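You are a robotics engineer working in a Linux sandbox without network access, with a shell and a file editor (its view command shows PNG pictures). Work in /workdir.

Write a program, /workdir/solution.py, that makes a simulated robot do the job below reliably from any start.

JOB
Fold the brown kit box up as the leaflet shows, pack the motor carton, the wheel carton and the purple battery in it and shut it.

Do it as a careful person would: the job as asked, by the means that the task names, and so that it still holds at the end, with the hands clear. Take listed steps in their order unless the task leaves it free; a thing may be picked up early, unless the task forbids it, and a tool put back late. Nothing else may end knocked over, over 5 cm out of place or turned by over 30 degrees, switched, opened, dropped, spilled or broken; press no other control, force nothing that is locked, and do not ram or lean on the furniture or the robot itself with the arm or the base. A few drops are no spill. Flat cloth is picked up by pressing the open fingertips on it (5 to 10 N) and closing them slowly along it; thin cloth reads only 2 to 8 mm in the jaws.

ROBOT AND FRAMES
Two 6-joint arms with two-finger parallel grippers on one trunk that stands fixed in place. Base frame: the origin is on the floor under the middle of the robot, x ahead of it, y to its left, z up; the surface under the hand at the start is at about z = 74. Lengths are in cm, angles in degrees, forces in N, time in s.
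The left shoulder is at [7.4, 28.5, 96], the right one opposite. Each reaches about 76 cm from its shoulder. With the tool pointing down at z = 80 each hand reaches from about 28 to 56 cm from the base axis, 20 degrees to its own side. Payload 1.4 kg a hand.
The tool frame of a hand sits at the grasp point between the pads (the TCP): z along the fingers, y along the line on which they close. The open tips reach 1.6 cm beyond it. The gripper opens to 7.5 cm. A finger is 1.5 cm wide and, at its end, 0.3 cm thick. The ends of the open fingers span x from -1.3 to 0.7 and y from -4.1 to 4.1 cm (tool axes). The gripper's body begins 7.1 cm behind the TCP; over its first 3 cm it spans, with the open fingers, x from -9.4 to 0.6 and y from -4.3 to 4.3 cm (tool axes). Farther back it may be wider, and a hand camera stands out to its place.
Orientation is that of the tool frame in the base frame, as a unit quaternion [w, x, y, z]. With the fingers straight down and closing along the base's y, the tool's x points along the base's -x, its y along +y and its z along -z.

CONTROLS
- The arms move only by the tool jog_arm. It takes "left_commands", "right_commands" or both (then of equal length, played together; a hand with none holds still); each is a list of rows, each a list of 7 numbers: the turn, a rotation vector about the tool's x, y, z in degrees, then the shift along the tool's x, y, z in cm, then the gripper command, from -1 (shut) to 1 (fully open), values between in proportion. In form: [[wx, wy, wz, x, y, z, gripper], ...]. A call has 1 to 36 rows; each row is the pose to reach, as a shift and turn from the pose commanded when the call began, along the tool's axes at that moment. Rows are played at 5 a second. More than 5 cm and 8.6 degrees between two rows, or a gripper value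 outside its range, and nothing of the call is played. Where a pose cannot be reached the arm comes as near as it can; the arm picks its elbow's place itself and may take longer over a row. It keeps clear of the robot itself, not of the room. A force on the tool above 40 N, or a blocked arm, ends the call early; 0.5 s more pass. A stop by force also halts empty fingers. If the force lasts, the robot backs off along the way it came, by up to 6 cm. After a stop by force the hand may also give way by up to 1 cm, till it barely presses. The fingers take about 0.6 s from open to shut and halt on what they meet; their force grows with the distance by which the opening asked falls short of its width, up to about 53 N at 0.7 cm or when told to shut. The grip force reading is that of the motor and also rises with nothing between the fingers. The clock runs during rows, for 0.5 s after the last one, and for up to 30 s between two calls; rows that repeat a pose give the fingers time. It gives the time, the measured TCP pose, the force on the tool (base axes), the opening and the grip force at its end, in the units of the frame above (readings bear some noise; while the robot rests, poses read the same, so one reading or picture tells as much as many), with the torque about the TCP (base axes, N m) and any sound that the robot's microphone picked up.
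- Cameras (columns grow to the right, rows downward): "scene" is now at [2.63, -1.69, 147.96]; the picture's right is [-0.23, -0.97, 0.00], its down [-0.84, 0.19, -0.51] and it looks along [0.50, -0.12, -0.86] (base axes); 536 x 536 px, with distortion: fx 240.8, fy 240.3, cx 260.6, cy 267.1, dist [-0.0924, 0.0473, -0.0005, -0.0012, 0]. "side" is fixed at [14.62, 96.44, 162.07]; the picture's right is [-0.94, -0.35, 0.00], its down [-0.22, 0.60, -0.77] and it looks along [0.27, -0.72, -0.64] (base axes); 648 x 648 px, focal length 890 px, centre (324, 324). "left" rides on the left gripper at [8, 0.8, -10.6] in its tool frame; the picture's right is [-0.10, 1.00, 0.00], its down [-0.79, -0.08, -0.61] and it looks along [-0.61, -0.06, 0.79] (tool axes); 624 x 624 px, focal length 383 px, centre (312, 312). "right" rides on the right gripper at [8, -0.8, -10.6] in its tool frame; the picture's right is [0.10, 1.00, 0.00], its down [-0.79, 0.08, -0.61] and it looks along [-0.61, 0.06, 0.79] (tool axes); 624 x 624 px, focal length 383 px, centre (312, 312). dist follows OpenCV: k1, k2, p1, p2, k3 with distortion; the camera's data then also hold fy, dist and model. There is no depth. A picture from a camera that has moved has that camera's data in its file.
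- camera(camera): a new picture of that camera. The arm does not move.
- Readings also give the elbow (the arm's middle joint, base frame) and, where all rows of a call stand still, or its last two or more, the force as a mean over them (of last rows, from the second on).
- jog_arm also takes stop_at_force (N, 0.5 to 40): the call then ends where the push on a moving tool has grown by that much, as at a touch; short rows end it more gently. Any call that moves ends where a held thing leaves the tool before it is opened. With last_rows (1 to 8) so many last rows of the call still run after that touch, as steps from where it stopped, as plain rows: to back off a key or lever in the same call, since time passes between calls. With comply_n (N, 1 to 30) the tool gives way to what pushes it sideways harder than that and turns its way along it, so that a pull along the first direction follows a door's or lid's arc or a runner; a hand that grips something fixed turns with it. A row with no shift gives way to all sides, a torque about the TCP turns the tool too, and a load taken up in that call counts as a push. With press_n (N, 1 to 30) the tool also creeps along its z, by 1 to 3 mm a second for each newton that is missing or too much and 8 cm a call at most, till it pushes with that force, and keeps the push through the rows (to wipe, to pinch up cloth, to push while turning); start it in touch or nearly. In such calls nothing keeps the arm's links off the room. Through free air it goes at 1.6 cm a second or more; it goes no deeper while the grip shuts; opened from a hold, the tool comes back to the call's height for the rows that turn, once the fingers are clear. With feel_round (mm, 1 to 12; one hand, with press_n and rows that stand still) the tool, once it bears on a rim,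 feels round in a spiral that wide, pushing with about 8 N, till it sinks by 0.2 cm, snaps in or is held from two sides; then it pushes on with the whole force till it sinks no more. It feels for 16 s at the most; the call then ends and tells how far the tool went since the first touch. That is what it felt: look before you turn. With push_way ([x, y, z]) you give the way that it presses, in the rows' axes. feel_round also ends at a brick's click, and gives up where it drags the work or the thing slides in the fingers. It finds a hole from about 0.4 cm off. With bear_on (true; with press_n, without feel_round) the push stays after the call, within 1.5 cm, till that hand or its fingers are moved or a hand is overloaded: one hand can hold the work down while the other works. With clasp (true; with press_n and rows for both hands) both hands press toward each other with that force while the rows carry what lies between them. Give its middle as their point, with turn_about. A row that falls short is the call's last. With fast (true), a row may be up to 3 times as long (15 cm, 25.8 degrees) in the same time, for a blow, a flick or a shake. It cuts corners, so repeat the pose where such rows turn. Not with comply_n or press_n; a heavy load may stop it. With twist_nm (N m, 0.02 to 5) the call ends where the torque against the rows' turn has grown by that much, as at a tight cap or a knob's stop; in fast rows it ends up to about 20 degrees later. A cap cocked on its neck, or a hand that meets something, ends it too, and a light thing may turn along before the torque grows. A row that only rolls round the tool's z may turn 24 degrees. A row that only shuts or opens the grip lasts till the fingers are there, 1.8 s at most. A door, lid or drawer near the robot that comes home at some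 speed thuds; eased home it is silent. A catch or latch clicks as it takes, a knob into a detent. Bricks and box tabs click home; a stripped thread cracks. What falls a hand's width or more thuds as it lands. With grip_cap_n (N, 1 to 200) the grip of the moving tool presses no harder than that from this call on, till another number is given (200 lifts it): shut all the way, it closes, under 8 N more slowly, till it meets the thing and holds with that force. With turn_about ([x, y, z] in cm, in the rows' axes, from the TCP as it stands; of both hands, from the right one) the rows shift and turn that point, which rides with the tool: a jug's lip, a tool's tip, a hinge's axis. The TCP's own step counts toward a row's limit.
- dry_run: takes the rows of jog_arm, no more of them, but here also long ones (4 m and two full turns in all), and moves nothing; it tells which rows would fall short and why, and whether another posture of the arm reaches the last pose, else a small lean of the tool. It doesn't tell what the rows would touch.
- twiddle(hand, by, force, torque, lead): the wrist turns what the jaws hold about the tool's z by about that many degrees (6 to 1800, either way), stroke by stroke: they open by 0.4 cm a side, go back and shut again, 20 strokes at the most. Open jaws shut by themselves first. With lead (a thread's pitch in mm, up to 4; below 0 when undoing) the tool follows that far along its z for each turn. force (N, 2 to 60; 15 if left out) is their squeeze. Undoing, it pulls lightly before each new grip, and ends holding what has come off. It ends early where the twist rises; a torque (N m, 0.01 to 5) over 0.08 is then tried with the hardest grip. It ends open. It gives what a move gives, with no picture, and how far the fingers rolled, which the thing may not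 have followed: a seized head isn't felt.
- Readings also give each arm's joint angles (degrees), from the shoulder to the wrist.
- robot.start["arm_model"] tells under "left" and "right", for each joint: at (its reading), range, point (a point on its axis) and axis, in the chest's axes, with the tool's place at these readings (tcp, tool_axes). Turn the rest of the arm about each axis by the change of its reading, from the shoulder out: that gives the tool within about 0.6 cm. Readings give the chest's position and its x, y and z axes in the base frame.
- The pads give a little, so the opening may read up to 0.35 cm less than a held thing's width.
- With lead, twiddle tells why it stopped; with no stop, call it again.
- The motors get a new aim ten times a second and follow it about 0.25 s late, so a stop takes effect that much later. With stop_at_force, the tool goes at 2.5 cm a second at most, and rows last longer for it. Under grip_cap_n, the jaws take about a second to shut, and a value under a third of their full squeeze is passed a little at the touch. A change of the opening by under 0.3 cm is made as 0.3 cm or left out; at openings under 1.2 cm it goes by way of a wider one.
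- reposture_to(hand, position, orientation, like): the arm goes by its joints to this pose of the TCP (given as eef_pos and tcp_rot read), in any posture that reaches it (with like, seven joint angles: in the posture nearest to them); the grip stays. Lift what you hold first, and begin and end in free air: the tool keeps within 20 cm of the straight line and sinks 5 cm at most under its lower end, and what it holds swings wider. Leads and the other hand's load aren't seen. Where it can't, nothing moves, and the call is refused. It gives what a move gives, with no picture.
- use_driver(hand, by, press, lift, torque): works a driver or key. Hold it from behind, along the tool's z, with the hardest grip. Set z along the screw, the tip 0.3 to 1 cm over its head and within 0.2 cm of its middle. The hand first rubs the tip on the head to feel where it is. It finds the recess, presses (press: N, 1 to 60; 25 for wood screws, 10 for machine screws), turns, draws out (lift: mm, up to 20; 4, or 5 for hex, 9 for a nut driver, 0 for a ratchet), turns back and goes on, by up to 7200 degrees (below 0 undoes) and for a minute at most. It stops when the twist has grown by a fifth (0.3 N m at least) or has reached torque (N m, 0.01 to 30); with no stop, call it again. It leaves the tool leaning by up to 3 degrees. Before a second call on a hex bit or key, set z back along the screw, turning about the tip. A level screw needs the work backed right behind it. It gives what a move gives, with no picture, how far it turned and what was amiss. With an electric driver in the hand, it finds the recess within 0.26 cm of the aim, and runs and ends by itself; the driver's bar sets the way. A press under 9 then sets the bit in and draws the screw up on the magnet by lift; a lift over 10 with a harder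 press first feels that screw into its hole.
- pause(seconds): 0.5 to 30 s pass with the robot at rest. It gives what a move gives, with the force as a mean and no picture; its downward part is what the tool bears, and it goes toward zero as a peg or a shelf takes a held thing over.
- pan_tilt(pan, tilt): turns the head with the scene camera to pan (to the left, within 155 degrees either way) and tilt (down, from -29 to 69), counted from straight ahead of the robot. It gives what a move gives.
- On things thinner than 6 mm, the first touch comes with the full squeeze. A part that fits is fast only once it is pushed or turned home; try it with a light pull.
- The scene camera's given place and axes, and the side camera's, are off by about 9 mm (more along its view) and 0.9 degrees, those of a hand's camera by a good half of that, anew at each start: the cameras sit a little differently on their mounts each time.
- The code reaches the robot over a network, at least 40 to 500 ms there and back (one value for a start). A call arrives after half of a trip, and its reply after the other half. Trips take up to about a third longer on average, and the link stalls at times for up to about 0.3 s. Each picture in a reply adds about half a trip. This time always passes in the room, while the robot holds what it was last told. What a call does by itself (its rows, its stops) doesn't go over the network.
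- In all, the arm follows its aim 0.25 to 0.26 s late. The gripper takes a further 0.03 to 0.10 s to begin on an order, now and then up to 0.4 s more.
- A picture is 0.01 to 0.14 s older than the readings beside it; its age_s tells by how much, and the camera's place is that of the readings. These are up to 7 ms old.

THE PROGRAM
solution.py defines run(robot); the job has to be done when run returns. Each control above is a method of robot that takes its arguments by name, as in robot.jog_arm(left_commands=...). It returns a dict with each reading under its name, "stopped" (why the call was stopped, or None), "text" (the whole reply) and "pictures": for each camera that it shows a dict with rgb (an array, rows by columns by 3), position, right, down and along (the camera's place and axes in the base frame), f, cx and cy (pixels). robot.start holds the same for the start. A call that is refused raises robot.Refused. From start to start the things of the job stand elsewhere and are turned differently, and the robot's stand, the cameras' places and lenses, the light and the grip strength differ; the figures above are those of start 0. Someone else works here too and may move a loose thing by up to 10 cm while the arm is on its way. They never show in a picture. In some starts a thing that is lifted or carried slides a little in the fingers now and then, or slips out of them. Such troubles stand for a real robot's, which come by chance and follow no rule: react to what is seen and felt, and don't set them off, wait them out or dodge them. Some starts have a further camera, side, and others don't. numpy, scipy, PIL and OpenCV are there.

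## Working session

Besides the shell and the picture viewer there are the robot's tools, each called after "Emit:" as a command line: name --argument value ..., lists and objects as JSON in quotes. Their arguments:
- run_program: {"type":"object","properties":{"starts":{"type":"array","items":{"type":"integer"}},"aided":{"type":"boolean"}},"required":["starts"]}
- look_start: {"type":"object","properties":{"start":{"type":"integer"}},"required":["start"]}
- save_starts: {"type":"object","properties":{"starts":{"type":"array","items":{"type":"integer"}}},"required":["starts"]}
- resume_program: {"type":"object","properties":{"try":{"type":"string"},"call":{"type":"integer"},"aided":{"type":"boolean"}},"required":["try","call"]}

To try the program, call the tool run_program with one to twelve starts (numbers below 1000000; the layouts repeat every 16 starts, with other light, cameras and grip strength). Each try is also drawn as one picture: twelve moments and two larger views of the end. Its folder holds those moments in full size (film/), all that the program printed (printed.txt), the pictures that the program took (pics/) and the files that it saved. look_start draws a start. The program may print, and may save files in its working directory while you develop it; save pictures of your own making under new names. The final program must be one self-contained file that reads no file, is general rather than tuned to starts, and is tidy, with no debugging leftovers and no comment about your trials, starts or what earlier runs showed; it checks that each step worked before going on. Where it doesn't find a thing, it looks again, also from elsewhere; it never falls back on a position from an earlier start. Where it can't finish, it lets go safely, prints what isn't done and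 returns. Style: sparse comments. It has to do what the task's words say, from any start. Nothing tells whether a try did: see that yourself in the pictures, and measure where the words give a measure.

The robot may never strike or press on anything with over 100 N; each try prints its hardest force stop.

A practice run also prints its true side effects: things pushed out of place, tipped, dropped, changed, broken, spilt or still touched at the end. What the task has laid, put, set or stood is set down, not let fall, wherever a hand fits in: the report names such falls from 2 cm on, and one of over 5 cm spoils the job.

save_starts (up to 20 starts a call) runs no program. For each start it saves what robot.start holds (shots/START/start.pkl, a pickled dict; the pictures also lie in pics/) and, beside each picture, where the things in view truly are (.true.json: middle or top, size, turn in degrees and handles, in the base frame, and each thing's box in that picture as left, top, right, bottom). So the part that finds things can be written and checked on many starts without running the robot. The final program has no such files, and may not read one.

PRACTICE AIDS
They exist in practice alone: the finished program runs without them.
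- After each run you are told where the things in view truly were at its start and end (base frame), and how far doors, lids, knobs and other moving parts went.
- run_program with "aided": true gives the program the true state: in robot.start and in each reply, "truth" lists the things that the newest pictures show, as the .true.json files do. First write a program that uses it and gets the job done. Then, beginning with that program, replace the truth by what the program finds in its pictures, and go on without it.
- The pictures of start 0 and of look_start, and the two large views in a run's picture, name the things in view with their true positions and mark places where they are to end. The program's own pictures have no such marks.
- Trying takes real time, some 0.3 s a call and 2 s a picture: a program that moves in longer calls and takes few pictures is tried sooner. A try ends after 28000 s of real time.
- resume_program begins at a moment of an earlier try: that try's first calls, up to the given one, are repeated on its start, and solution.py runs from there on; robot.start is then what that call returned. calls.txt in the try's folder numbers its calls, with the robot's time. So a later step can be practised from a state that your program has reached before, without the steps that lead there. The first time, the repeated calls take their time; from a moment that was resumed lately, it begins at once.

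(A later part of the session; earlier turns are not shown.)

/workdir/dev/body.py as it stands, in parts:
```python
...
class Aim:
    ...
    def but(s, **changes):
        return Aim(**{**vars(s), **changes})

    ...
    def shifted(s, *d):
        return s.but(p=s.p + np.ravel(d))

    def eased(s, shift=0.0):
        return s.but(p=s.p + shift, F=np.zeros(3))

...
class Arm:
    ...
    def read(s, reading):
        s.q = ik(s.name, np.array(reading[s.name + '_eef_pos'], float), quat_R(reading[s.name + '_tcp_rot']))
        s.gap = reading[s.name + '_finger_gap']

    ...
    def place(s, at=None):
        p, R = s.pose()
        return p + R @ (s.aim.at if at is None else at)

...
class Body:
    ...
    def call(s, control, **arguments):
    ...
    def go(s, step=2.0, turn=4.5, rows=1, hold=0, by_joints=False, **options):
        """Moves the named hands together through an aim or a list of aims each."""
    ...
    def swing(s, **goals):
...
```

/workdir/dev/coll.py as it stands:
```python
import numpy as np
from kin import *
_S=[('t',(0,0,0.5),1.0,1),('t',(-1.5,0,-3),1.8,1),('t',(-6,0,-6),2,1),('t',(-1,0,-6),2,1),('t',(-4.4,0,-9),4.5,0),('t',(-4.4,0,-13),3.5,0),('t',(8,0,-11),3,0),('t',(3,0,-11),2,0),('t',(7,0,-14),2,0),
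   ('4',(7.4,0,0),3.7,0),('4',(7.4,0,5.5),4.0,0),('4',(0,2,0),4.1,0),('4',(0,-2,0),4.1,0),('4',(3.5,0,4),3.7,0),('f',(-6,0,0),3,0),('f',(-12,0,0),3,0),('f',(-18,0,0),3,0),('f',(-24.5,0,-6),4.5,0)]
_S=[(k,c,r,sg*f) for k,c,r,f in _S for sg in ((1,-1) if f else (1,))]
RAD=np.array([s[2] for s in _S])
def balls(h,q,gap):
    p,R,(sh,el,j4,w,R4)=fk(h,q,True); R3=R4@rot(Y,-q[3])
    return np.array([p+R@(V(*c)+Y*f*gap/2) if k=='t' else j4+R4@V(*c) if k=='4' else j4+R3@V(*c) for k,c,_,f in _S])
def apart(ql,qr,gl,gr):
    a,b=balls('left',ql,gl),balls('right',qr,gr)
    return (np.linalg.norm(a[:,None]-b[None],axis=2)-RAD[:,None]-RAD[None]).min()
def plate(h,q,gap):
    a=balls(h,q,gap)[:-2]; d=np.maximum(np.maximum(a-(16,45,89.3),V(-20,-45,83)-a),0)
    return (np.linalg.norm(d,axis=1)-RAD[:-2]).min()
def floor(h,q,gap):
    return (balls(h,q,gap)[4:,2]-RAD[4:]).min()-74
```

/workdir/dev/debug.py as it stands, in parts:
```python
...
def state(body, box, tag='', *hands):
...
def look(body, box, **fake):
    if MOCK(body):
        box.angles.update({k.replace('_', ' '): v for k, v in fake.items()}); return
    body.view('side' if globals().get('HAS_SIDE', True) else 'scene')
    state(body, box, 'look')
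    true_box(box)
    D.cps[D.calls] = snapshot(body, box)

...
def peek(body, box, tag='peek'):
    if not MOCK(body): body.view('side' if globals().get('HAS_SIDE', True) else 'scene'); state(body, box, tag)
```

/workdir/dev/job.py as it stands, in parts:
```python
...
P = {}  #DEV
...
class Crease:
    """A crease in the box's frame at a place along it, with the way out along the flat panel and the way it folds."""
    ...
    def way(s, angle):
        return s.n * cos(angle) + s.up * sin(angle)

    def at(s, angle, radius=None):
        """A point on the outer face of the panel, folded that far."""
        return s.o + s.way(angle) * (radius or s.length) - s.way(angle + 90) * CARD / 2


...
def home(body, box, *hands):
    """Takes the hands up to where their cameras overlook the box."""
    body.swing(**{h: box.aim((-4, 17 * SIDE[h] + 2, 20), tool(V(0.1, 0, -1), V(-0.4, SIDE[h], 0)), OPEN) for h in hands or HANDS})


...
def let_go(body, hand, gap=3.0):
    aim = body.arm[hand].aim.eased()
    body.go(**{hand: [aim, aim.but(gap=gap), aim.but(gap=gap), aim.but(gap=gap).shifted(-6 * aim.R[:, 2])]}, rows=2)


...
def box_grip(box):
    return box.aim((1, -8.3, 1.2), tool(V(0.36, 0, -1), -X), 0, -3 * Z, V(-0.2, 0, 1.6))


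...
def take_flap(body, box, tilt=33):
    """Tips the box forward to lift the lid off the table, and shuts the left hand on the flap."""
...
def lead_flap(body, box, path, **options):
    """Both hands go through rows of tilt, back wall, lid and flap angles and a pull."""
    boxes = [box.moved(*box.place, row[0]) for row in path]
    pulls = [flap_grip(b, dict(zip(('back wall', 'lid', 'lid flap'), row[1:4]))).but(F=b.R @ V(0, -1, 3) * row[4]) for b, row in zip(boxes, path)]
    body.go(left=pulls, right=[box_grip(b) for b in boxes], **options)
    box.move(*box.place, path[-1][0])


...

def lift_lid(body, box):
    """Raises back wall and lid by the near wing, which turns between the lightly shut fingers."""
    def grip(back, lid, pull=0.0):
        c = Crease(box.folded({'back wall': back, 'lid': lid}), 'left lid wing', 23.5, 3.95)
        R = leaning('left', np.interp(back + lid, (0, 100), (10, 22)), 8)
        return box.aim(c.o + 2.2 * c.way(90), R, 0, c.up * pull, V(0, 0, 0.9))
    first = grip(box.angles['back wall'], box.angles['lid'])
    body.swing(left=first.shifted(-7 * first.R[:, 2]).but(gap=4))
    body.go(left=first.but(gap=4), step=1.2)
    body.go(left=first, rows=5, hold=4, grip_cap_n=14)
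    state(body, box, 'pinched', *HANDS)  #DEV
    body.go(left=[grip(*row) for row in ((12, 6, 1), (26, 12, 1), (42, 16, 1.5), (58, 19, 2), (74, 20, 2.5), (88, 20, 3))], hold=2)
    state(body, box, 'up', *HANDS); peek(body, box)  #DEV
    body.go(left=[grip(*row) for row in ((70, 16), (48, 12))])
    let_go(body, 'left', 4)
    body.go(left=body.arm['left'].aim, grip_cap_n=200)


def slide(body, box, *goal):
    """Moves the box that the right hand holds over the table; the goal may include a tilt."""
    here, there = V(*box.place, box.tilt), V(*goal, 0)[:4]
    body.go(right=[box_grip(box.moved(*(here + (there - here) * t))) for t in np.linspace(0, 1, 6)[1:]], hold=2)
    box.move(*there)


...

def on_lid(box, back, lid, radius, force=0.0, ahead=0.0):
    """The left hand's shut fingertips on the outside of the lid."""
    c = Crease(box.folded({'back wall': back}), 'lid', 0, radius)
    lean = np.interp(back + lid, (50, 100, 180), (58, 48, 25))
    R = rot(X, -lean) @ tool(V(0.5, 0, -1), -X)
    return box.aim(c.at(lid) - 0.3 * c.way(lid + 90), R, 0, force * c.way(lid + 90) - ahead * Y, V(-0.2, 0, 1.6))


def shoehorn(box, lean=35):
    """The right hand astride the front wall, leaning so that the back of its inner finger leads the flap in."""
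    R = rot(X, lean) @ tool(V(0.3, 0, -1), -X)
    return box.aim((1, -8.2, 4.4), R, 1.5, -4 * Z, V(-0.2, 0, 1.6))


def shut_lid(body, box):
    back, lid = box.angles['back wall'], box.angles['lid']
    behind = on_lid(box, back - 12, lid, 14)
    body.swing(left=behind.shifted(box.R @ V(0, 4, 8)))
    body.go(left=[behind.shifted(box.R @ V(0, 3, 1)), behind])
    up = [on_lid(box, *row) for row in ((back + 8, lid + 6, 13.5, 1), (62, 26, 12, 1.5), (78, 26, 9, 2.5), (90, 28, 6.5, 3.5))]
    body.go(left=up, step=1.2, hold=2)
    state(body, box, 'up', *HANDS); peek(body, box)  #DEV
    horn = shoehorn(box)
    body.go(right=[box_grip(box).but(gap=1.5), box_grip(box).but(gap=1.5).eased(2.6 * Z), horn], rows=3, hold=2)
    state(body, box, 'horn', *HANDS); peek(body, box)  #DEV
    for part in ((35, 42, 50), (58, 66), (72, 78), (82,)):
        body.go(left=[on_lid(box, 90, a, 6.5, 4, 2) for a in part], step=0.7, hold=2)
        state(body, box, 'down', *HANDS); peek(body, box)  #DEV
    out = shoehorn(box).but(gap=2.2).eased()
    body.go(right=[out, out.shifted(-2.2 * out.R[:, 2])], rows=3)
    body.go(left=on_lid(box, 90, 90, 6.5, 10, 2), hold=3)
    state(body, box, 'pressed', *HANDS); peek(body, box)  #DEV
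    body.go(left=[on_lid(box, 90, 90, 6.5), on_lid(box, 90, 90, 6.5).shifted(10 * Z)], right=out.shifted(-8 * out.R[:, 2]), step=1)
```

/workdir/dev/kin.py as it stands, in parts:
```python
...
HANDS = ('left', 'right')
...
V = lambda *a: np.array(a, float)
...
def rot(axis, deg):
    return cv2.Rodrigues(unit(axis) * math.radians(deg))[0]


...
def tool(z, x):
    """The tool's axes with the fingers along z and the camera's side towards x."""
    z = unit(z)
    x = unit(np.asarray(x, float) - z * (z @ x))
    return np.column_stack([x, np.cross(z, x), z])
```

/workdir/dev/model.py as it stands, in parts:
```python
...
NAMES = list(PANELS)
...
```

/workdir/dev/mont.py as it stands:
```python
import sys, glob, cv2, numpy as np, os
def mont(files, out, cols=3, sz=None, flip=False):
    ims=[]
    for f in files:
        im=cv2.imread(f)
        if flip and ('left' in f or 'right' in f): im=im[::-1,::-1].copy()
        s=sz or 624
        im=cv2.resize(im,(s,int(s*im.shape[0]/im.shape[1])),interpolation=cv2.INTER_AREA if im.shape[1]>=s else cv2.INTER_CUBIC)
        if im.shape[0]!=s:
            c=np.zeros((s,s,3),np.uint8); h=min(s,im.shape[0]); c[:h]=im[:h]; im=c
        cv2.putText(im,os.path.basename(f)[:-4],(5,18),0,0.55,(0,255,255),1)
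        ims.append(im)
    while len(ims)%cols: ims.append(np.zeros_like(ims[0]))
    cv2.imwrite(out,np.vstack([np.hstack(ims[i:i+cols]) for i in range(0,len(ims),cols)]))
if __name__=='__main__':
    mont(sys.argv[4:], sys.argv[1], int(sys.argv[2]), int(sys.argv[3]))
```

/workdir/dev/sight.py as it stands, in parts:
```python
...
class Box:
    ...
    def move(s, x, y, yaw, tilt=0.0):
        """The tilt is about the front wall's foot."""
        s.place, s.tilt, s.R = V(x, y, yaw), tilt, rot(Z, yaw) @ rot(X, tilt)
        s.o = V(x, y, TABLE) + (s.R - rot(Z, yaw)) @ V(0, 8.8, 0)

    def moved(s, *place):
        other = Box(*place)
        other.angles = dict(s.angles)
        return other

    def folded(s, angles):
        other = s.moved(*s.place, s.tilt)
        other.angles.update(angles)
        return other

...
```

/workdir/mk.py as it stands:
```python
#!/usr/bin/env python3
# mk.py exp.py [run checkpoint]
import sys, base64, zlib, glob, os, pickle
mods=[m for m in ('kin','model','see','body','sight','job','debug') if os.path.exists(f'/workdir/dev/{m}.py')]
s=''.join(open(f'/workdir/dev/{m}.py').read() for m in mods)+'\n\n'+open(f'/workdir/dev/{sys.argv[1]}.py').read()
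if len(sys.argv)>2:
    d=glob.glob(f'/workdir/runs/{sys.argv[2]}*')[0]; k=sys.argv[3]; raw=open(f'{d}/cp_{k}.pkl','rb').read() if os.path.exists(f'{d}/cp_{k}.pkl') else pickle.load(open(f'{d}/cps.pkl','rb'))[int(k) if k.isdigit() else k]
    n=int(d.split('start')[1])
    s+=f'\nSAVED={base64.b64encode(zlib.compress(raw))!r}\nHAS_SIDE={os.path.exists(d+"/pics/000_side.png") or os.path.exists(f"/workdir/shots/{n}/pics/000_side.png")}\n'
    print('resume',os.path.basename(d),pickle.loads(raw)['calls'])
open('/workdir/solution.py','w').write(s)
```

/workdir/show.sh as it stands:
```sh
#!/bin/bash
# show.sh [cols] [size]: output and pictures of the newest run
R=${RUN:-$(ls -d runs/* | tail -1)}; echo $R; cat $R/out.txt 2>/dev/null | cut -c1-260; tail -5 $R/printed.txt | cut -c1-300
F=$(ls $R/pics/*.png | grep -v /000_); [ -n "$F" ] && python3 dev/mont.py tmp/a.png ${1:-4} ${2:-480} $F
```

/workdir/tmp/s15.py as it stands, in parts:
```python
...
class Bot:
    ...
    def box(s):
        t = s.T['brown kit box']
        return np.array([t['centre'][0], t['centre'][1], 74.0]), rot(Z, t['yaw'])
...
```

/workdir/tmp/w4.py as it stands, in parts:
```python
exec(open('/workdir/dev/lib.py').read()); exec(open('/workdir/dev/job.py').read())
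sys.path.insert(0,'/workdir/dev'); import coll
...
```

Emit:
resume_program --try "099_start11" --call 334 --aided true

```text
start 11: the program ran to its end; ended at 978 s after 17 calls; force stops 0; side effects: kit box front is still touched; kit box inner is still touched; picture: runs/102_start11/film.png
truly, at the start (base frame, cm): brown kit box middle [38.7, 5.2, 74.1], turned 9.0 degrees; motor carton middle [48.6, -21.8, 75.9], turned -85.0 degrees; brown kit box inside top [38.7, 5.4, 74.3], turned 9.0 degrees; wheel carton middle [41.2, -22.2, 75.6], turned -85.0 degrees; purple battery middle [33.7, -22.6, 75.2], turned -90.0 degrees; blue parts tray middle [41.2, -22.2, 74.6], turned -87.0 degrees; brown kit box inner wall middle [41.3, -11.1, 74.1], turned to 0.0 degrees (shut 90.0, open 0.0); brown kit box left side middle [27.3, 3.4, 74.1], turned to 0.0 degrees (shut 90.0, open 0.0); brown kit box left front ear middle [29.0, -7.7, 74.1], turned to -0.0 degrees (shut 90.0, open 0.0); brown kit box wall top middle [40.9, -8.4, 74.1], turned to -0.0 degrees (shut 90.0, open 0.0); brown kit box front wall middle [40.4, -5.7, 74.1], turned to -0.0 degrees (shut 90.0, open 0.0); brown kit box left back ear middle [25.6, 14.3, 74.1], turned to 0.0 degrees (shut 90.0, open 0.0); brown kit box back wall middle [37.0, 16.2, 74.1], turned to -0.0 degrees (shut 90.0, open 0.0); brown kit box right front ear middle [51.9, -4.1, 74.1], turned to -0.0 degrees (shut 90.0, open 0.0); brown kit box left lid wing middle [24.9, 25.3, 74.1], turned to 0.0 degrees (shut 90.0, open 0.0); brown kit box right side middle [50.1, 7.0, 74.1], turned to 0.0 degrees (shut 90.0, open 0.0)
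truly, at the end (base frame, cm): brown kit box middle [38.7, 9.0, 74.1], turned 2.0 degrees; motor carton middle [48.6, -21.8, 75.9], turned -85.0 degrees; brown kit box inside top [38.7, 9.2, 74.3], turned 2.0 degrees; wheel carton middle [41.2, -22.2, 75.6], turned -85.0 degrees; purple battery middle [33.7, -22.6, 75.2], turned -90.0 degrees; brown kit box inner wall middle [39.0, 1.0, 76.7], turned to 96.5 degrees (shut 90.0, open 0.0); brown kit box front wall middle [39.0, 0.4, 76.6], turned to 89.9 degrees (shut 90.0, open 0.0); brown kit box wall top middle [39.0, 0.7, 79.0], turned to 84.1 degrees (shut 90.0, open 0.0); brown kit box right front ear middle [45.3, 0.9, 76.6], turned to 89.6 degrees (shut 90.0, open 0.0); brown kit box left front ear middle [32.9, 0.4, 76.5], turned to 89.6 degrees (shut 90.0, open 0.0); brown kit box right side middle [47.8, 9.4, 76.6], turned to 90.0 degrees (shut 90.0, open 0.0); brown kit box left side middle [29.6, 8.6, 76.6], turned to 91.3 degrees (shut 90.0, open 0.0); brown kit box right back ear middle [44.8, 17.5, 76.5], turned to 91.7 degrees (shut 90.0, open 0.0); brown kit box left back ear middle [32.0, 17.1, 76.5], turned to 89.5 degrees (shut 90.0, open 0.0); brown kit box left lid wing middle [29.3, 30.1, 78.0], turned to 96.9 degrees (shut 90.0, open 0.0); brown kit box back wall middle [38.2, 20.1, 74.4], turned to 6.9 degrees (shut 90.0, open 0.0)
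truly, parts that move: brown kit box inner wall turns from 90 (shut) to 0 (open) degrees: 0 at the start, 0 to 96.6 on the way, 96.5 at the end; brown kit box left side turns from 90 (shut) to 0 (open) degrees: 0 at the start, 0 to 91.4 on the way, 91.3 at the end; brown kit box left front ear turns from 90 (shut) to 0 (open) degrees: -0 at the start, -0 to 89.6 on the way, 89.6 at the end; brown kit box wall top turns from 90 (shut) to 0 (open) degrees: -0 at the start, -0 to 84.1 on the way, 84.1 at the end; brown kit box front wall turns from 90 (shut) to 0 (open) degrees: -0 at the start, -0 to 90 on the way, 89.9 at the end; brown kit box left back ear turns from 90 (shut) to 0 (open) degrees: 0 at the start, 0 to 89.6 on the way, 89.5 at the end; brown kit box back wall turns from 90 (shut) to 0 (open) degrees: -0 at the start, -0 to 6.9 on the way, 6.9 at the end; brown kit box right front ear turns from 90 (shut) to 0 (open) degrees: -0 at the start, -0 to 89.6 on the way, 89.6 at the end
```

```bash
cd /workdir && ./show.sh 3 480
```

```text
runs/102_start11
[337 940s] t20: box -0.4 -0.2 -0.0 y1 t18 | BW 1 FLAP 2 LLW 97
[338 942s] t33: box -0.4 -0.1 -0.0 y1 t32 | BW 2 FLAP 2 LLW 97
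[339 945s] t0: box 0.0 0.3 0.2 y1 t1 | BW 3 FLAP 2 LLW 97
[340 945s] look: box 0.0 0.3 0.2 y1 t1 | BW 3
[344 957s] pinched: box -0.4 -0.0 -0.1 y1 t32 | BW 1 LID 1 FLAP -1 LLW 97 RLW 90 | l 0.0,31.0,-0.1 e 0.0,-0.0,0.0 F -1,0,-0 g 0.2/53 | r 0.9,-8.4,1.0 e -0.1,-0.1,-0.2 F -1,-0,0 g 0.9/53
[346 966s] flap: box -0.2 -0.1 0.1 y1 t0 | LID 10 FLAP 144 LLW 97 RLW 90 | l 0.2,28.5,3.5 e 0.2,0.1,0.1 F -1,-2,1 g 0.2/53 | r 0.9,-8.4,1.2 e -0.1,-0.1,0.0 F 0,-0,-4 g 0.9/53
[347 966s] peek: box -0.2 -0.1 0.1 y1 t0 | LID 10 FLAP 144 LLW 97 RLW 90
[351 978s] look: box -0.2 0.0 0.1 y0 t0 | BW 7 LLW 97
```

```bash
cd /workdir && python3 - <<'E'
s=open('dev/job.py').read()
a=s.index('def lift_lid('); b=s.index('def slide(')
s=s[:a]+s[b:]
a=s.index('def on_lid(')
s=s[:a]+'''def on_lid(box, back, lid, radius, force=0.0, ahead=0.0):
    """The left hand's shut fingertips on the outside of the lid."""
    c = Crease(box.folded({'back wall': back}), 'lid', 0, radius)
    lean = np.interp(box.tilt + back + lid, (50, 100, 180), (58, 48, 25)) + box.tilt
    R = rot(X, -lean) @ tool(V(0.5, 0, -1), -X)
    return box.aim(c.at(lid) - 0.3 * c.way(lid + 90), R, 0, force * c.way(lid + 90) - ahead * Y, V(-0.2, 0, 1.6))


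def behind_lid(body, box):
    behind = on_lid(box, box.angles['back wall'] - 10, box.angles['lid'], 14)
    away = rot(Z, box.place[2]) @ Y
    body.swing(left=behind.shifted(7 * away + 12 * Z))
    body.go(left=[behind.shifted(7 * away + 2 * Z), behind])


def leave_lid(body, box):
    aim, away = body.arm['left'].aim.eased(), rot(Z, box.place[2]) @ Y
    body.go(left=[aim.shifted(7 * away + 2 * Z), aim.shifted(7 * away + 12 * Z)])


def lift_lid(body, box, tilt=36):
    """Tips the box to get a finger under the lid, and pushes back wall and lid up with it."""
    slide(body, box, *box.place, tilt)
    behind_lid(body, box)
    state(body, box, 'behind', *HANDS); peek(body, box)  #DEV
    rows = (tilt * 0.7, 10, 5, 14, 0.5), (tilt * 0.35, 24, 12, 14, 1), (0, 38, 18, 14, 1), (0, 62, 24, 12, 1.5), (0, 78, 26, 10, 2), (0, 90, 28, 8, 2.5)
    body.go(left=[on_lid(box.moved(*box.place, t), *row) for t, *row in rows], right=[box_grip(box.moved(*box.place, row[0])) for row in rows], hold=2)
    box.move(*box.place)
    state(body, box, 'up', *HANDS); peek(body, box)  #DEV
    body.go(left=[on_lid(box, *row) for row in ((78, 20, 10), (56, 12, 12), (30, 4, 14))])
    leave_lid(body, box)


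def shoehorn(box, lean=35, gap=2.1):
    """The right hand astride the front wall: the outer finger is a stop for the box, the back of the inner one leads the flap in."""
    R = rot(X, lean) @ tool(V(0.3, 0, -1), -X)
    return box.aim((1, -8.9, 4.2), R, gap, Y, V(-0.2, -np.sign(R[1, 1]) * gap / 2, 1.6))


def shut_lid(body, box):
    back, lid = box.angles['back wall'], box.angles['lid']
    horn = shoehorn(box)
    body.swing(right=horn.eased(box.R @ V(0, -3, 6)))
    body.go(right=[horn.eased(box.R @ V(0, -1, 0.5)), horn.eased()], step=1)
    behind_lid(body, box)
    up = [on_lid(box, *row) for row in ((back + 8, lid + 6, 13.5, 1), (62, 24, 12, 1.5), (78, 26, 9, 2.5), (90, 28, 6.5, 3.5))]
    body.go(left=up, right=horn, step=1.2, hold=2)
    state(body, box, 'up', *HANDS); peek(body, box)  #DEV
    for part in ((35, 42, 50), (58, 66), (72, 78), (82,)):
        body.go(left=[on_lid(box, 90, a, 6.5, 4, 1.5) for a in part], step=0.7, hold=2)
        state(body, box, 'down', *HANDS); peek(body, box)  #DEV
    out = horn.eased().but(gap=3.5).shifted(box.R @ V(0, -1.3, -0.5))
    body.go(right=[horn.eased().shifted(-2.2 * horn.R[:, 2])], rows=3)
    body.go(left=on_lid(box, 90, 90, 6.5, 10, 1.5), hold=3)
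    state(body, box, 'pressed', *HANDS); peek(body, box)  #DEV
    body.go(left=[on_lid(box, 90, 90, 6.5), on_lid(box, 90, 90, 6.5).shifted(10 * Z)], right=horn.eased(-8 * horn.R[:, 2]), step=1)
'''
open('dev/job.py','w').write(s)
E
cat > dev/e52.py <<'E'
def exp(body, box):
    P['mute'] = NAMES[1:4] + ['left side', 'right side', 'left front ear', 'right front ear', 'left back ear', 'right back ear']
    lift_lid(body, box); let_go(body, 'right', 4); home(body, box); look(body, box, back_wall=40, lid=6)
    shut_lid(body, box); look(body, box); body.call('pause', seconds=10); look(body, box)
E
./mk.py e52 102 351; python3 dev/mock.py 11
```

```text
resume 102_start11 351
mock ok 62
```

Emit:
resume_program --try "102_start11" --call 351 --aided true

```text
start 11: the program ran to its end; ended at 1054 s after 32 calls; force stops 0; side effects: none; picture: runs/103_start11/film.png
truly, at the start (base frame, cm): brown kit box middle [38.7, 5.2, 74.1], turned 9.0 degrees; motor carton middle [48.6, -21.8, 75.9], turned -85.0 degrees; brown kit box inside top [38.7, 5.4, 74.3], turned 9.0 degrees; wheel carton middle [41.2, -22.2, 75.6], turned -85.0 degrees; purple battery middle [33.7, -22.6, 75.2], turned -90.0 degrees; blue parts tray middle [41.2, -22.2, 74.6], turned -87.0 degrees; brown kit box inner wall middle [41.3, -11.1, 74.1], turned to 0.0 degrees (shut 90.0, open 0.0); brown kit box left side middle [27.3, 3.4, 74.1], turned to 0.0 degrees (shut 90.0, open 0.0); brown kit box left front ear middle [29.0, -7.7, 74.1], turned to -0.0 degrees (shut 90.0, open 0.0); brown kit box wall top middle [40.9, -8.4, 74.1], turned to -0.0 degrees (shut 90.0, open 0.0); brown kit box front wall middle [40.4, -5.7, 74.1], turned to -0.0 degrees (shut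 90.0, open 0.0); brown kit box left back ear middle [25.6, 14.3, 74.1], turned to 0.0 degrees (shut 90.0, open 0.0); brown kit box back wall middle [37.0, 16.2, 74.1], turned to -0.0 degrees (shut 90.0, open 0.0); brown kit box right front ear middle [51.9, -4.1, 74.1], turned to -0.0 degrees (shut 90.0, open 0.0); brown kit box left lid wing middle [24.9, 25.3, 74.1], turned to 0.0 degrees (shut 90.0, open 0.0); brown kit box right side middle [50.1, 7.0, 74.1], turned to 0.0 degrees (shut 90.0, open 0.0)
truly, at the end (base frame, cm): brown kit box middle [39.0, 8.0, 74.1], turned 2.0 degrees; motor carton middle [48.6, -21.8, 75.9], turned -85.0 degrees; wheel carton middle [41.2, -22.2, 75.6], turned -85.0 degrees; purple battery middle [33.7, -22.6, 75.2], turned -90.0 degrees; brown kit box wall top middle [39.3, -0.4, 79.0], turned to 84.0 degrees (shut 90.0, open 0.0); brown kit box front wall middle [39.3, -0.7, 76.6], turned to 89.4 degrees (shut 90.0, open 0.0); brown kit box lid flap middle [39.3, 0.5, 77.0], turned to 87.1 degrees (shut 90.0, open 0.0); brown kit box inner wall middle [39.3, 0.0, 76.7], turned to 95.1 degrees (shut 90.0, open 0.0); brown kit box lid middle [38.9, 8.7, 79.0], turned to 92.5 degrees (shut 90.0, open 0.0); brown kit box right front ear middle [45.5, -0.1, 76.6], turned to 89.6 degrees (shut 90.0, open 0.0); brown kit box back wall middle [38.6, 16.8, 76.6], turned to 87.4 degrees (shut 90.0, open 0.0); brown kit box left lid wing middle [30.5, 8.1, 77.1], turned to 96.9 degrees (shut 90.0, open 0.0); brown kit box left back ear middle [32.3, 16.1, 76.5], turned to 89.5 degrees (shut 90.0, open 0.0); brown kit box left side middle [29.9, 7.6, 76.6], turned to 91.3 degrees (shut 90.0, open 0.0); brown kit box right back ear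 middle [45.1, 16.6, 76.5], turned to 90.0 degrees (shut 90.0, open 0.0); brown kit box right lid wing middle [47.7, 8.7, 77.1], turned to 89.6 degrees (shut 90.0, open 0.0)
truly, parts that move: brown kit box inner wall turns from 90 (shut) to 0 (open) degrees: 0 at the start, 0 to 96.6 on the way, 95.1 at the end; brown kit box left side turns from 90 (shut) to 0 (open) degrees: 0 at the start, 0 to 91.4 on the way, 91.3 at the end; brown kit box left front ear turns from 90 (shut) to 0 (open) degrees: -0 at the start, -0 to 89.8 on the way, 89.6 at the end; brown kit box wall top turns from 90 (shut) to 0 (open) degrees: -0 at the start, -0 to 84.2 on the way, 84 at the end; brown kit box front wall turns from 90 (shut) to 0 (open) degrees: -0 at the start, -0 to 90.4 on the way, 89.4 at the end; brown kit box left back ear turns from 90 (shut) to 0 (open) degrees: 0 at the start, 0 to 90.5 on the way, 89.5 at the end; brown kit box back wall turns from 90 (shut) to 0 (open) degrees: -0 at the start, -0 to 90.6 on the way, 87.4 at the end; brown kit box right front ear turns from 90 (shut) to 0 (open) degrees: -0 at the start, -0 to 89.8 on the way, 89.6 at the end
```

```bash
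cd /workdir && ./show.sh 4 480
```

```text
runs/103_start11
[354 988s] behind: box -0.6 0.1 -0.2 y1 t35 | BW 2 LID 2 FLAP 67 LLW 97 RLW 90 | l -0.4,27.3,-0.3 e -0.4,-0.2,0.4 F 2,0,-1 g 0.0/41 | r 0.8,-8.3,1.0 e -0.2,-0.0,-0.2 F -1,-0,0 g 0.9/53
[355 988s] peek: box -0.6 0.1 -0.2 y1 t35 | BW 2 LID 2 FLAP 67 LLW 97 RLW 90
[356 993s] up: box 0.3 -0.7 0.1 y1 t0 | BW 90 LID 17 FLAP 68 LLW 97 RLW 90 | l 0.3,6.3,12.0 e 0.3,1.1,-0.3 F 2,-8,-5 g 0.0/41 | r 1.3,-8.9,1.2 e 0.3,-0.6,0.0 F -1,1,-1 g 0.9/53
[357 993s] peek: box 0.3 -0.7 0.1 y1 t0 | BW 90 LID 17 FLAP 68 LLW 97 RLW 90
[362 1007s] look: box 0.3 -0.6 0.1 y0 t0 | BW 36 LID 4 FLAP 69 LLW 97 RLW 90
[367 1027s] up: box 0.0 0.2 0.1 y2 t0 | BW 90 LID 34 FLAP 69 LLW 97 RLW 90 | l -0.8,5.1,11.2 e -0.8,-0.9,0.2 F 0,-0,-1 g 0.0/40 | r 1.4,-8.7,4.5 e 0.4,0.2,0.3 F -0,1,-0 g 2.1/1
[368 1027s] peek: box 0.0 0.2 0.1 y2 t0 | BW 90 LID 34 FLAP 69 LLW 97 RLW 90
[369 1030s] down: box -0.1 0.2 0.1 y2 t0 | BW 90 LID 54 FLAP 69 LLW 97 RLW 90 | l -0.8,3.1,9.5 e -0.8,-0.8,-0.0 F 0,-1,-2 g 0.0/41 | r 1.4,-8.7,4.5 e 0.4,0.2,0.3 F -0,1,0 g 2.1/0
[370 1030s] peek: box -0.1 0.2 0.1 y2 t0 | BW 90 LID 54 FLAP 69 LLW 97 RLW 90
[371 1032s] down: box 0.4 -0.5 0.1 y1 t0 | BW 90 LID 60 FLAP 77 LLW 97 RLW 90 | l -0.2,2.0,9.0 e -0.2,-0.8,0.9 F 3,-4,-8 g 0.0/41 | r 1.6,-9.5,3.7 e 0.6,-0.6,-0.5 F -1,1,2 g 2.1/0
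[372 1032s] peek: box 0.4 -0.5 0.1 y1 t0 | BW 90 LID 60 FLAP 77 LLW 97 RLW 90
[373 1034s] down: box 0.5 -0.7 0.1 y1 t0 | BW 90 LID 69 FLAP 97 LLW 97 | l -0.0,1.3,8.0 e -0.0,-1.0,1.1 F 3,-5,-11 g 0.0/41 | r 1.5,-9.8,3.4 e 0.5,-0.9,-0.8 F -1,1,3 g 2.1/0
[374 1034s] peek: box 0.5 -0.7 0.1 y1 t0 | BW 90 LID 69 FLAP 97 LLW 97 RLW 90
[375 1035s] down: box 0.7 -0.9 0.1 y0 t0 | BW 90 LID 71 FLAP 101 LLW 97 RLW 90 | l 0.1,1.0,7.7 e 0.1,-1.2,1.4 F 3,-4,-10 g 0.0/41 | r 1.6,-10.0,3.1 e 0.6,-1.1,-1.1 F -2,1,5 g 2.1/0
[376 1035s] peek: box 0.7 -0.9 0.1 y0 t0 | BW 90 LID 71 FLAP 101 LLW 97 RLW 90
[378 1039s] pressed: box -0.1 -0.4 0.1 y0 t0 | BW 89 LID 93 FLAP 87 LLW 97 | l -0.7,1.7,5.3 e -0.7,-0.4,-0.2 F 1,-1,-11 g 0.0/41 | r 0.1,-10.5,5.5 e -0.3,-0.4,-0.5 F -0,-0,1 g 2.1/0
[379 1039s] peek: box -0.1 -0.4 0.1 y0 t0 | BW 89 LID 93 FLAP 87 LLW 97
[381 1043s] look: box -0.0 -0.4 0.1 y0 t0 | BW 88 LID 92 FLAP 87 LLW 97
[383 1054s] look: box 0.0 0.0 0.1 y0 t0 | BW 88 LID 92 FLAP 87 LLW 97
```

View /workdir/tmp/a.png

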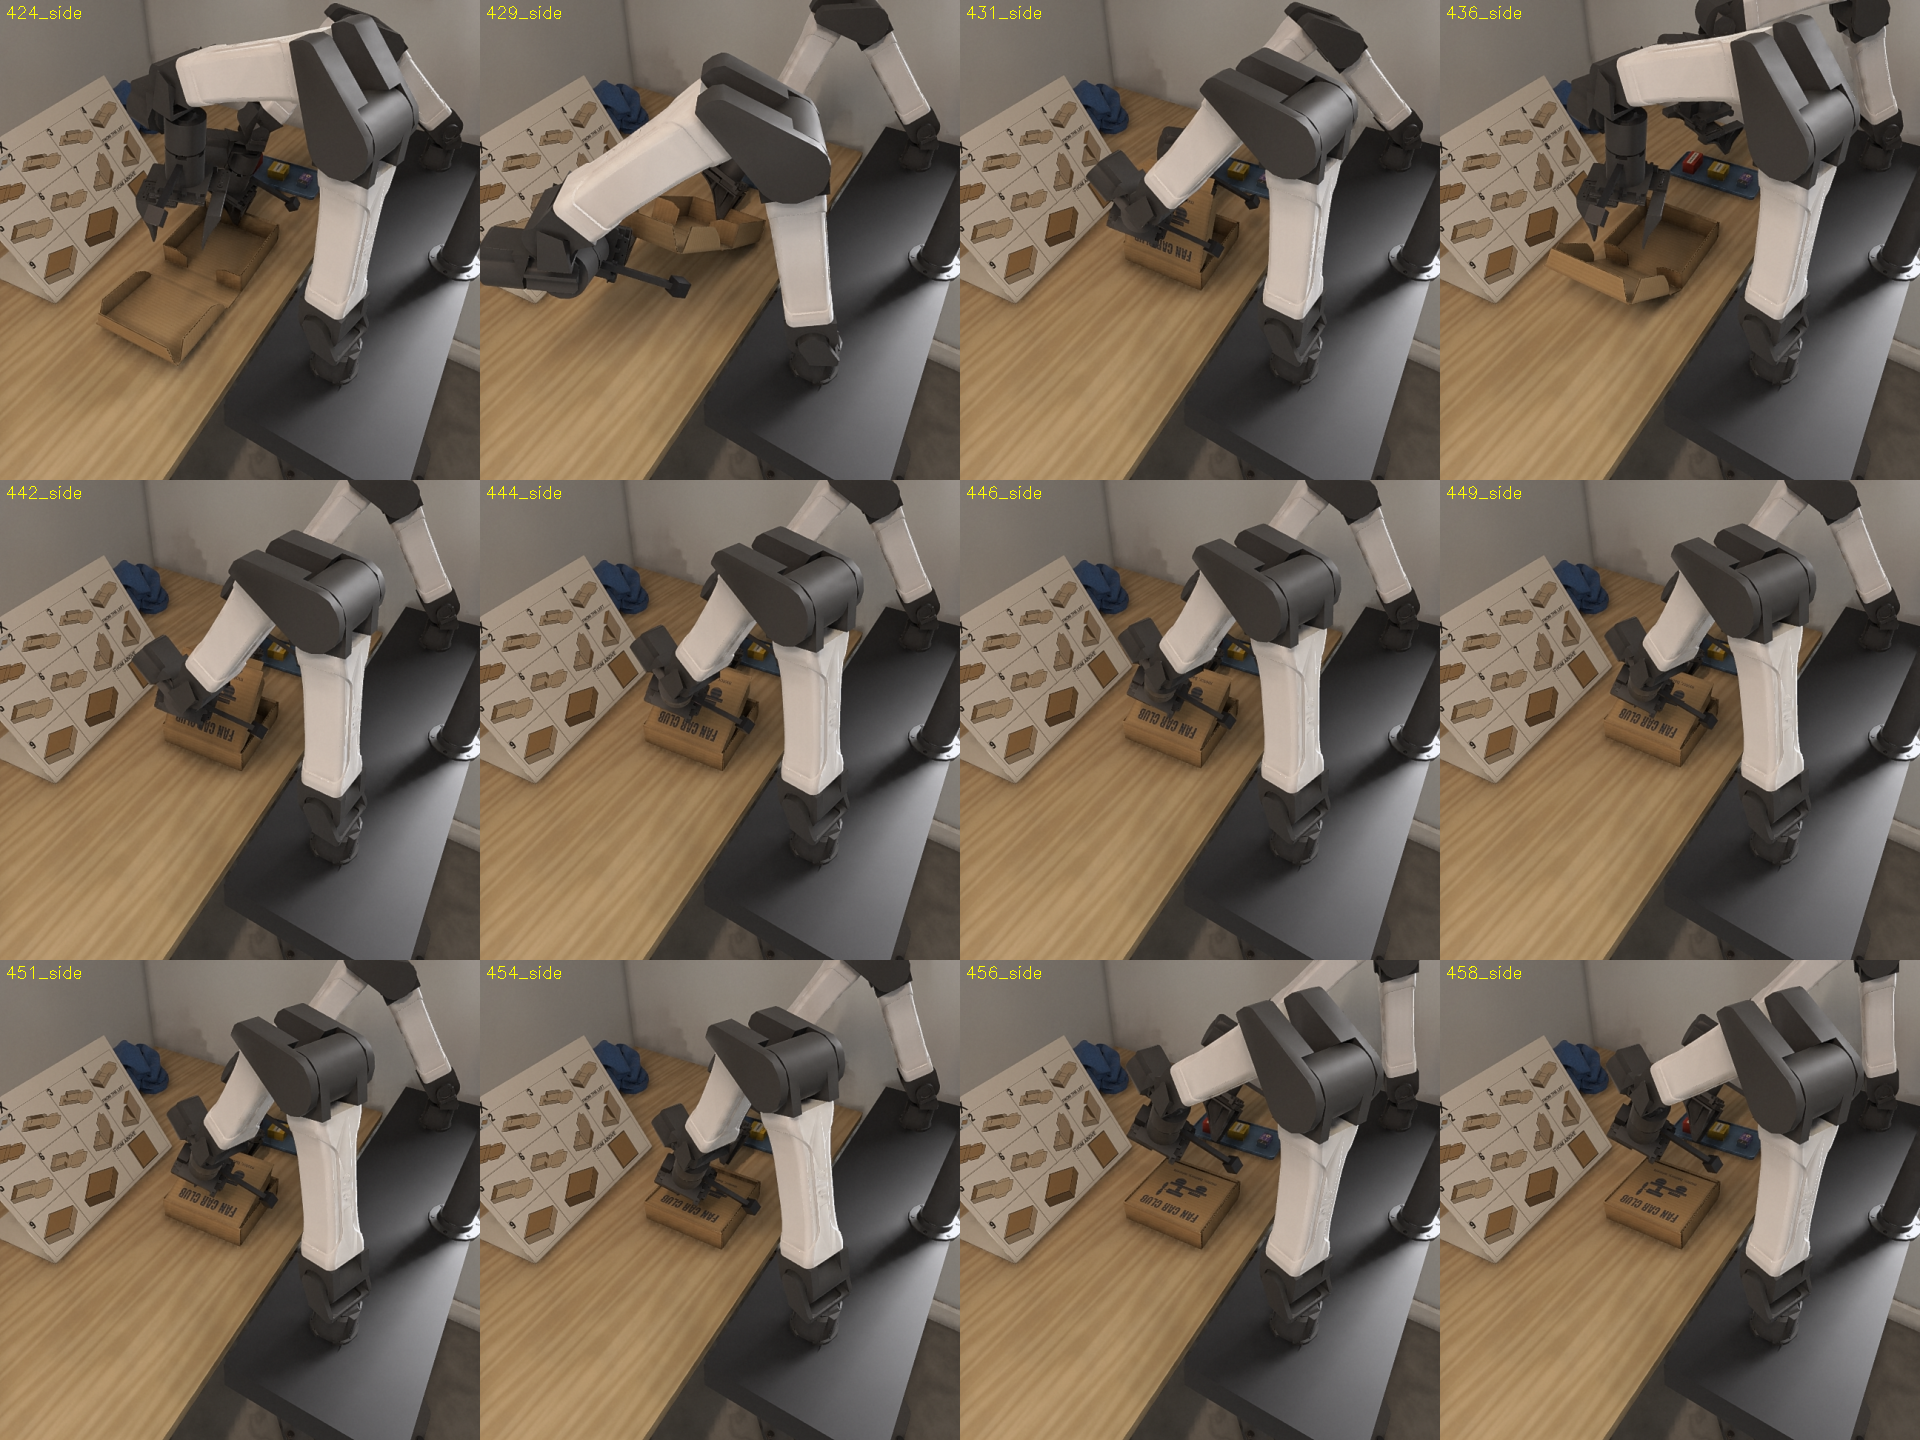

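```bash
cd /workdir && cp dev/job.py tmp/job_v1.py && cat > dev/e53.py <<'E'
def exp(body, box):
    P['mute'] = NAMES[1:4] + ['left side', 'right side', 'left front ear', 'right front ear', 'left back ear', 'right back ear']
    home(body, box, 'left'); look(body, box)
    take_flap(body, box, 0)
    b, l = box.angles['back wall'], box.angles['lid']
    lead_flap(body, box, [(0, np.interp(a, (40, 130), (b, 5)), 3, a, 0) for a in np.linspace(0, 150, 11)], hold=6)
    state(body, box, 'flap', *HANDS)
    lead_flap(body, box, [(0, 5, 3, a, 0) for a in np.linspace(150, 90, 4)])
    let_go(body, 'left', 4); home(body, box, 'left'); look(body, box, back_wall=5)
    globals()['peek'] = lambda *a: None
    lift_lid(body, box); let_go(body, 'right', 4); home(body, box); look(body, box, back_wall=40, lid=6)
    shut_lid(body, box); look(body, box); body.call('pause', seconds=10); look(body, box)
E
./mk.py e53 098 318; python3 dev/mock.py 11; python3 dev/mont.py tmp/b.png 4 480 $(for i in $(seq 0 15); do echo shots/$i/pics/000_scene.png; done)
```

```text
resume 098_start11 318
mock ok 96
```

Emit:
resume_program --try "098_start11" --call 318 --aided true

```text
start 11: the program ran to its end; ended at 997 s after 36 calls; force stops 0; side effects: kit box lid is still touched; picture: runs/104_start11/film.png
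truly, at the start (base frame, cm): brown kit box middle [38.7, 5.2, 74.1], turned 9.0 degrees; motor carton middle [48.6, -21.8, 75.9], turned -85.0 degrees; brown kit box inside top [38.7, 5.4, 74.3], turned 9.0 degrees; wheel carton middle [41.2, -22.2, 75.6], turned -85.0 degrees; purple battery middle [33.7, -22.6, 75.2], turned -90.0 degrees; blue parts tray middle [41.2, -22.2, 74.6], turned -87.0 degrees; brown kit box inner wall middle [41.3, -11.1, 74.1], turned to 0.0 degrees (shut 90.0, open 0.0); brown kit box left side middle [27.3, 3.4, 74.1], turned to 0.0 degrees (shut 90.0, open 0.0); brown kit box left front ear middle [29.0, -7.7, 74.1], turned to -0.0 degrees (shut 90.0, open 0.0); brown kit box wall top middle [40.9, -8.4, 74.1], turned to -0.0 degrees (shut 90.0, open 0.0); brown kit box front wall middle [40.4, -5.7, 74.1], turned to -0.0 degrees (shut 90.0, open 0.0); brown kit box left back ear middle [25.6, 14.3, 74.1], turned to 0.0 degrees (shut 90.0, open 0.0); brown kit box back wall middle [37.0, 16.2, 74.1], turned to -0.0 degrees (shut 90.0, open 0.0); brown kit box right front ear middle [51.9, -4.1, 74.1], turned to -0.0 degrees (shut 90.0, open 0.0); brown kit box left lid wing middle [24.9, 25.3, 74.1], turned to 0.0 degrees (shut 90.0, open 0.0); brown kit box right side middle [50.1, 7.0, 74.1], turned to 0.0 degrees (shut 90.0, open 0.0)
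truly, at the end (base frame, cm): brown kit box middle [42.3, -3.8, 74.1], turned 5.0 degrees; motor carton middle [48.6, -21.8, 75.9], turned -85.0 degrees; brown kit box inside top [42.3, -3.7, 74.3], turned 5.0 degrees; wheel carton middle [41.2, -22.2, 75.6], turned -85.0 degrees; purple battery middle [33.7, -22.6, 75.2], turned -90.0 degrees; brown kit box lid middle [41.1, 9.3, 86.1], turned to 22.2 degrees (shut 90.0, open 0.0); brown kit box lid flap middle [41.1, 9.5, 95.1], turned to 69.6 degrees (shut 90.0, open 0.0); brown kit box left lid wing middle [32.3, 6.8, 86.8], turned to 80.4 degrees (shut 90.0, open 0.0); brown kit box left side middle [33.2, -4.6, 76.6], turned to 91.0 degrees (shut 90.0, open 0.0); brown kit box wall top middle [43.0, -12.2, 79.0], turned to 85.0 degrees (shut 90.0, open 0.0); brown kit box right lid wing middle [50.3, 8.4, 86.8], turned to 80.4 degrees (shut 90.0, open 0.0); brown kit box inner wall middle [43.0, -11.8, 76.6], turned to 94.1 degrees (shut 90.0, open 0.0); brown kit box front wall middle [43.0, -12.5, 76.6], turned to 89.4 degrees (shut 90.0, open 0.0); brown kit box left back ear middle [35.2, 3.9, 76.5], turned to 89.6 degrees (shut 90.0, open 0.0); brown kit box back wall middle [41.4, 6.2, 76.1], turned to 55.1 degrees (shut 90.0, open 0.0); brown kit box right front ear middle [49.2, -11.6, 76.6], turned to 89.6 degrees (shut 90.0, open 0.0)
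truly, parts that move: brown kit box inner wall turns from 90 (shut) to 0 (open) degrees: 0 at the start, 0 to 96.5 on the way, 94.1 at the end; brown kit box left side turns from 90 (shut) to 0 (open) degrees: 0 at the start, 0 to 91.4 on the way, 91 at the end; brown kit box left front ear turns from 90 (shut) to 0 (open) degrees: -0 at the start, -0 to 90.2 on the way, 89.6 at the end; brown kit box wall top turns from 90 (shut) to 0 (open) degrees: -0 at the start, -0 to 85 on the way, 85 at the end; brown kit box front wall turns from 90 (shut) to 0 (open) degrees: -0 at the start, -0 to 90.5 on the way, 89.4 at the end; brown kit box left back ear turns from 90 (shut) to 0 (open) degrees: 0 at the start, 0 to 109.6 on the way, 89.6 at the end; brown kit box back wall turns from 90 (shut) to 0 (open) degrees: -0 at the start, -0 to 91.3 on the way, 55.1 at the end; brown kit box right front ear turns from 90 (shut) to 0 (open) degrees: -0 at the start, -0 to 90.4 on the way, 89.6 at the end
```

```bash
cd /workdir && ./show.sh 4 480
```

```text
runs/104_start11
[320 890s] look: box 0.0 0.0 0.2 y0 t0 | BW 35 LID 3 FLAP 1 LLW 82 RLW 83
[324 903s] pinched: box 0.0 0.0 0.2 y1 t0 | BW 32 LID 3 FLAP -1 LLW 82 RLW 83 | l 0.0,27.4,12.3 e 0.0,-0.1,-0.0 F -1,1,0 g 0.2/53 | r 1.2,-8.4,1.2 e 0.2,-0.1,0.0 F -0,0,-3 g 0.9/53
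[326 913s] flap: box 0.1 -0.0 0.1 y0 t0 | LID 12 FLAP 145 LLW 82 RLW 83 | l -0.0,28.5,3.7 e -0.0,0.2,0.4 F 0,-0,-1 g 0.2/53 | r 1.2,-8.4,1.2 e 0.2,-0.1,-0.0 F -0,0,-3 g 0.9/53
[330 924s] look: box 0.1 -0.0 0.1 y0 t0 | BW 7 LLW 82
[333 934s] behind: box -0.3 0.0 -0.1 y1 t35 | BW 2 LID 2 FLAP 67 LLW 82 RLW 83 | l -0.3,27.1,-0.6 e -0.3,-0.3,0.2 F 1,1,-0 g 0.0/39 | r 1.0,-8.4,1.0 e -0.0,-0.1,-0.2 F -1,-0,-0 g 0.9/54
[334 939s] up: box 0.5 -0.6 0.1 y0 t0 | BW 90 LID 16 FLAP 70 LLW 82 RLW 83 | l 0.3,6.4,12.0 e 0.3,1.2,-0.3 F 2,-7,-4 g 0.0/38 | r 1.5,-8.9,1.2 e 0.5,-0.6,-0.0 F -1,1,-2 g 0.9/53
[339 952s] look: box 0.5 -0.6 0.1 y0 t0 | BW 36 LID 4 FLAP 70 LLW 82 RLW 83
[344 972s] up: box -0.1 0.2 0.1 y2 t0 | BW 90 LID 34 FLAP 70 LLW 82 RLW 83 | l -0.6,5.1,11.2 e -0.6,-0.9,0.2 F 0,-1,-2 g 0.0/40 | r 1.5,-8.7,4.4 e 0.5,0.2,0.2 F -0,1,0 g 2.1/0
[345 974s] down: box 0.5 -0.6 0.1 y1 t0 | BW 90 LID 41 FLAP 70 LLW 81 RLW 82 | l 0.1,3.5,10.7 e 0.1,-0.5,1.1 F 4,-9,-11 g 0.0/41 | r 2.1,-9.4,4.2 e 1.1,-0.5,0.0 F -1,2,0 g 2.1/1
[346 976s] down: box 1.8 -1.4 0.1 y-3 t0 | BW 91 LID 41 FLAP 70 LLW 80 RLW 82 | l 1.7,2.6,10.8 e 1.7,-0.2,2.7 F 7,-12,-18 g 0.0/40 | r 2.6,-10.3,4.0 e 1.6,-1.4,-0.2 F -1,5,-2 g 2.2/2
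[347 978s] down: box 2.8 -1.8 0.1 y-7 t0 | BW 92 LID 41 FLAP 70 LLW 80 RLW 81 | l 3.1,2.1,11.0 e 3.1,-0.2,4.1 F 9,-14,-23 g 0.0/41 | r 3.0,-10.8,3.9 e 2.0,-1.9,-0.3 F -1,6,-2 g 2.2/2
[348 979s] down: box 2.9 -2.0 0.1 y-7 t0 | BW 91 LID 41 FLAP 70 LLW 80 RLW 81 | l 3.2,2.1,10.7 e 3.2,-0.2,4.4 F 10,-14,-24 g 0.0/41 | r 3.0,-10.9,3.9 e 2.0,-2.0,-0.3 F -2,6,-2 g 2.2/2
[350 982s] pressed: box 2.9 -4.1 0.1 y-11 t0 | BW 92 LID 21 LLW 80 | l 2.5,5.1,5.4 e 2.5,3.0,-0.1 F -2,-7,-12 g 0.0/41 | r -0.5,-12.4,4.4 e -0.8,-2.3,-1.5 F 1,5,-2 g 2.2/2
[352 986s] look: box 2.3 -12.1 0.1 y4 t0 | BW 55 LID 22 FLAP 70 LLW 80 RLW 80
[354 997s] look: box 0.0 0.0 0.1 y0 t0 | BW 56 LID 22 FLAP 70 LLW 80 RLW 80
```

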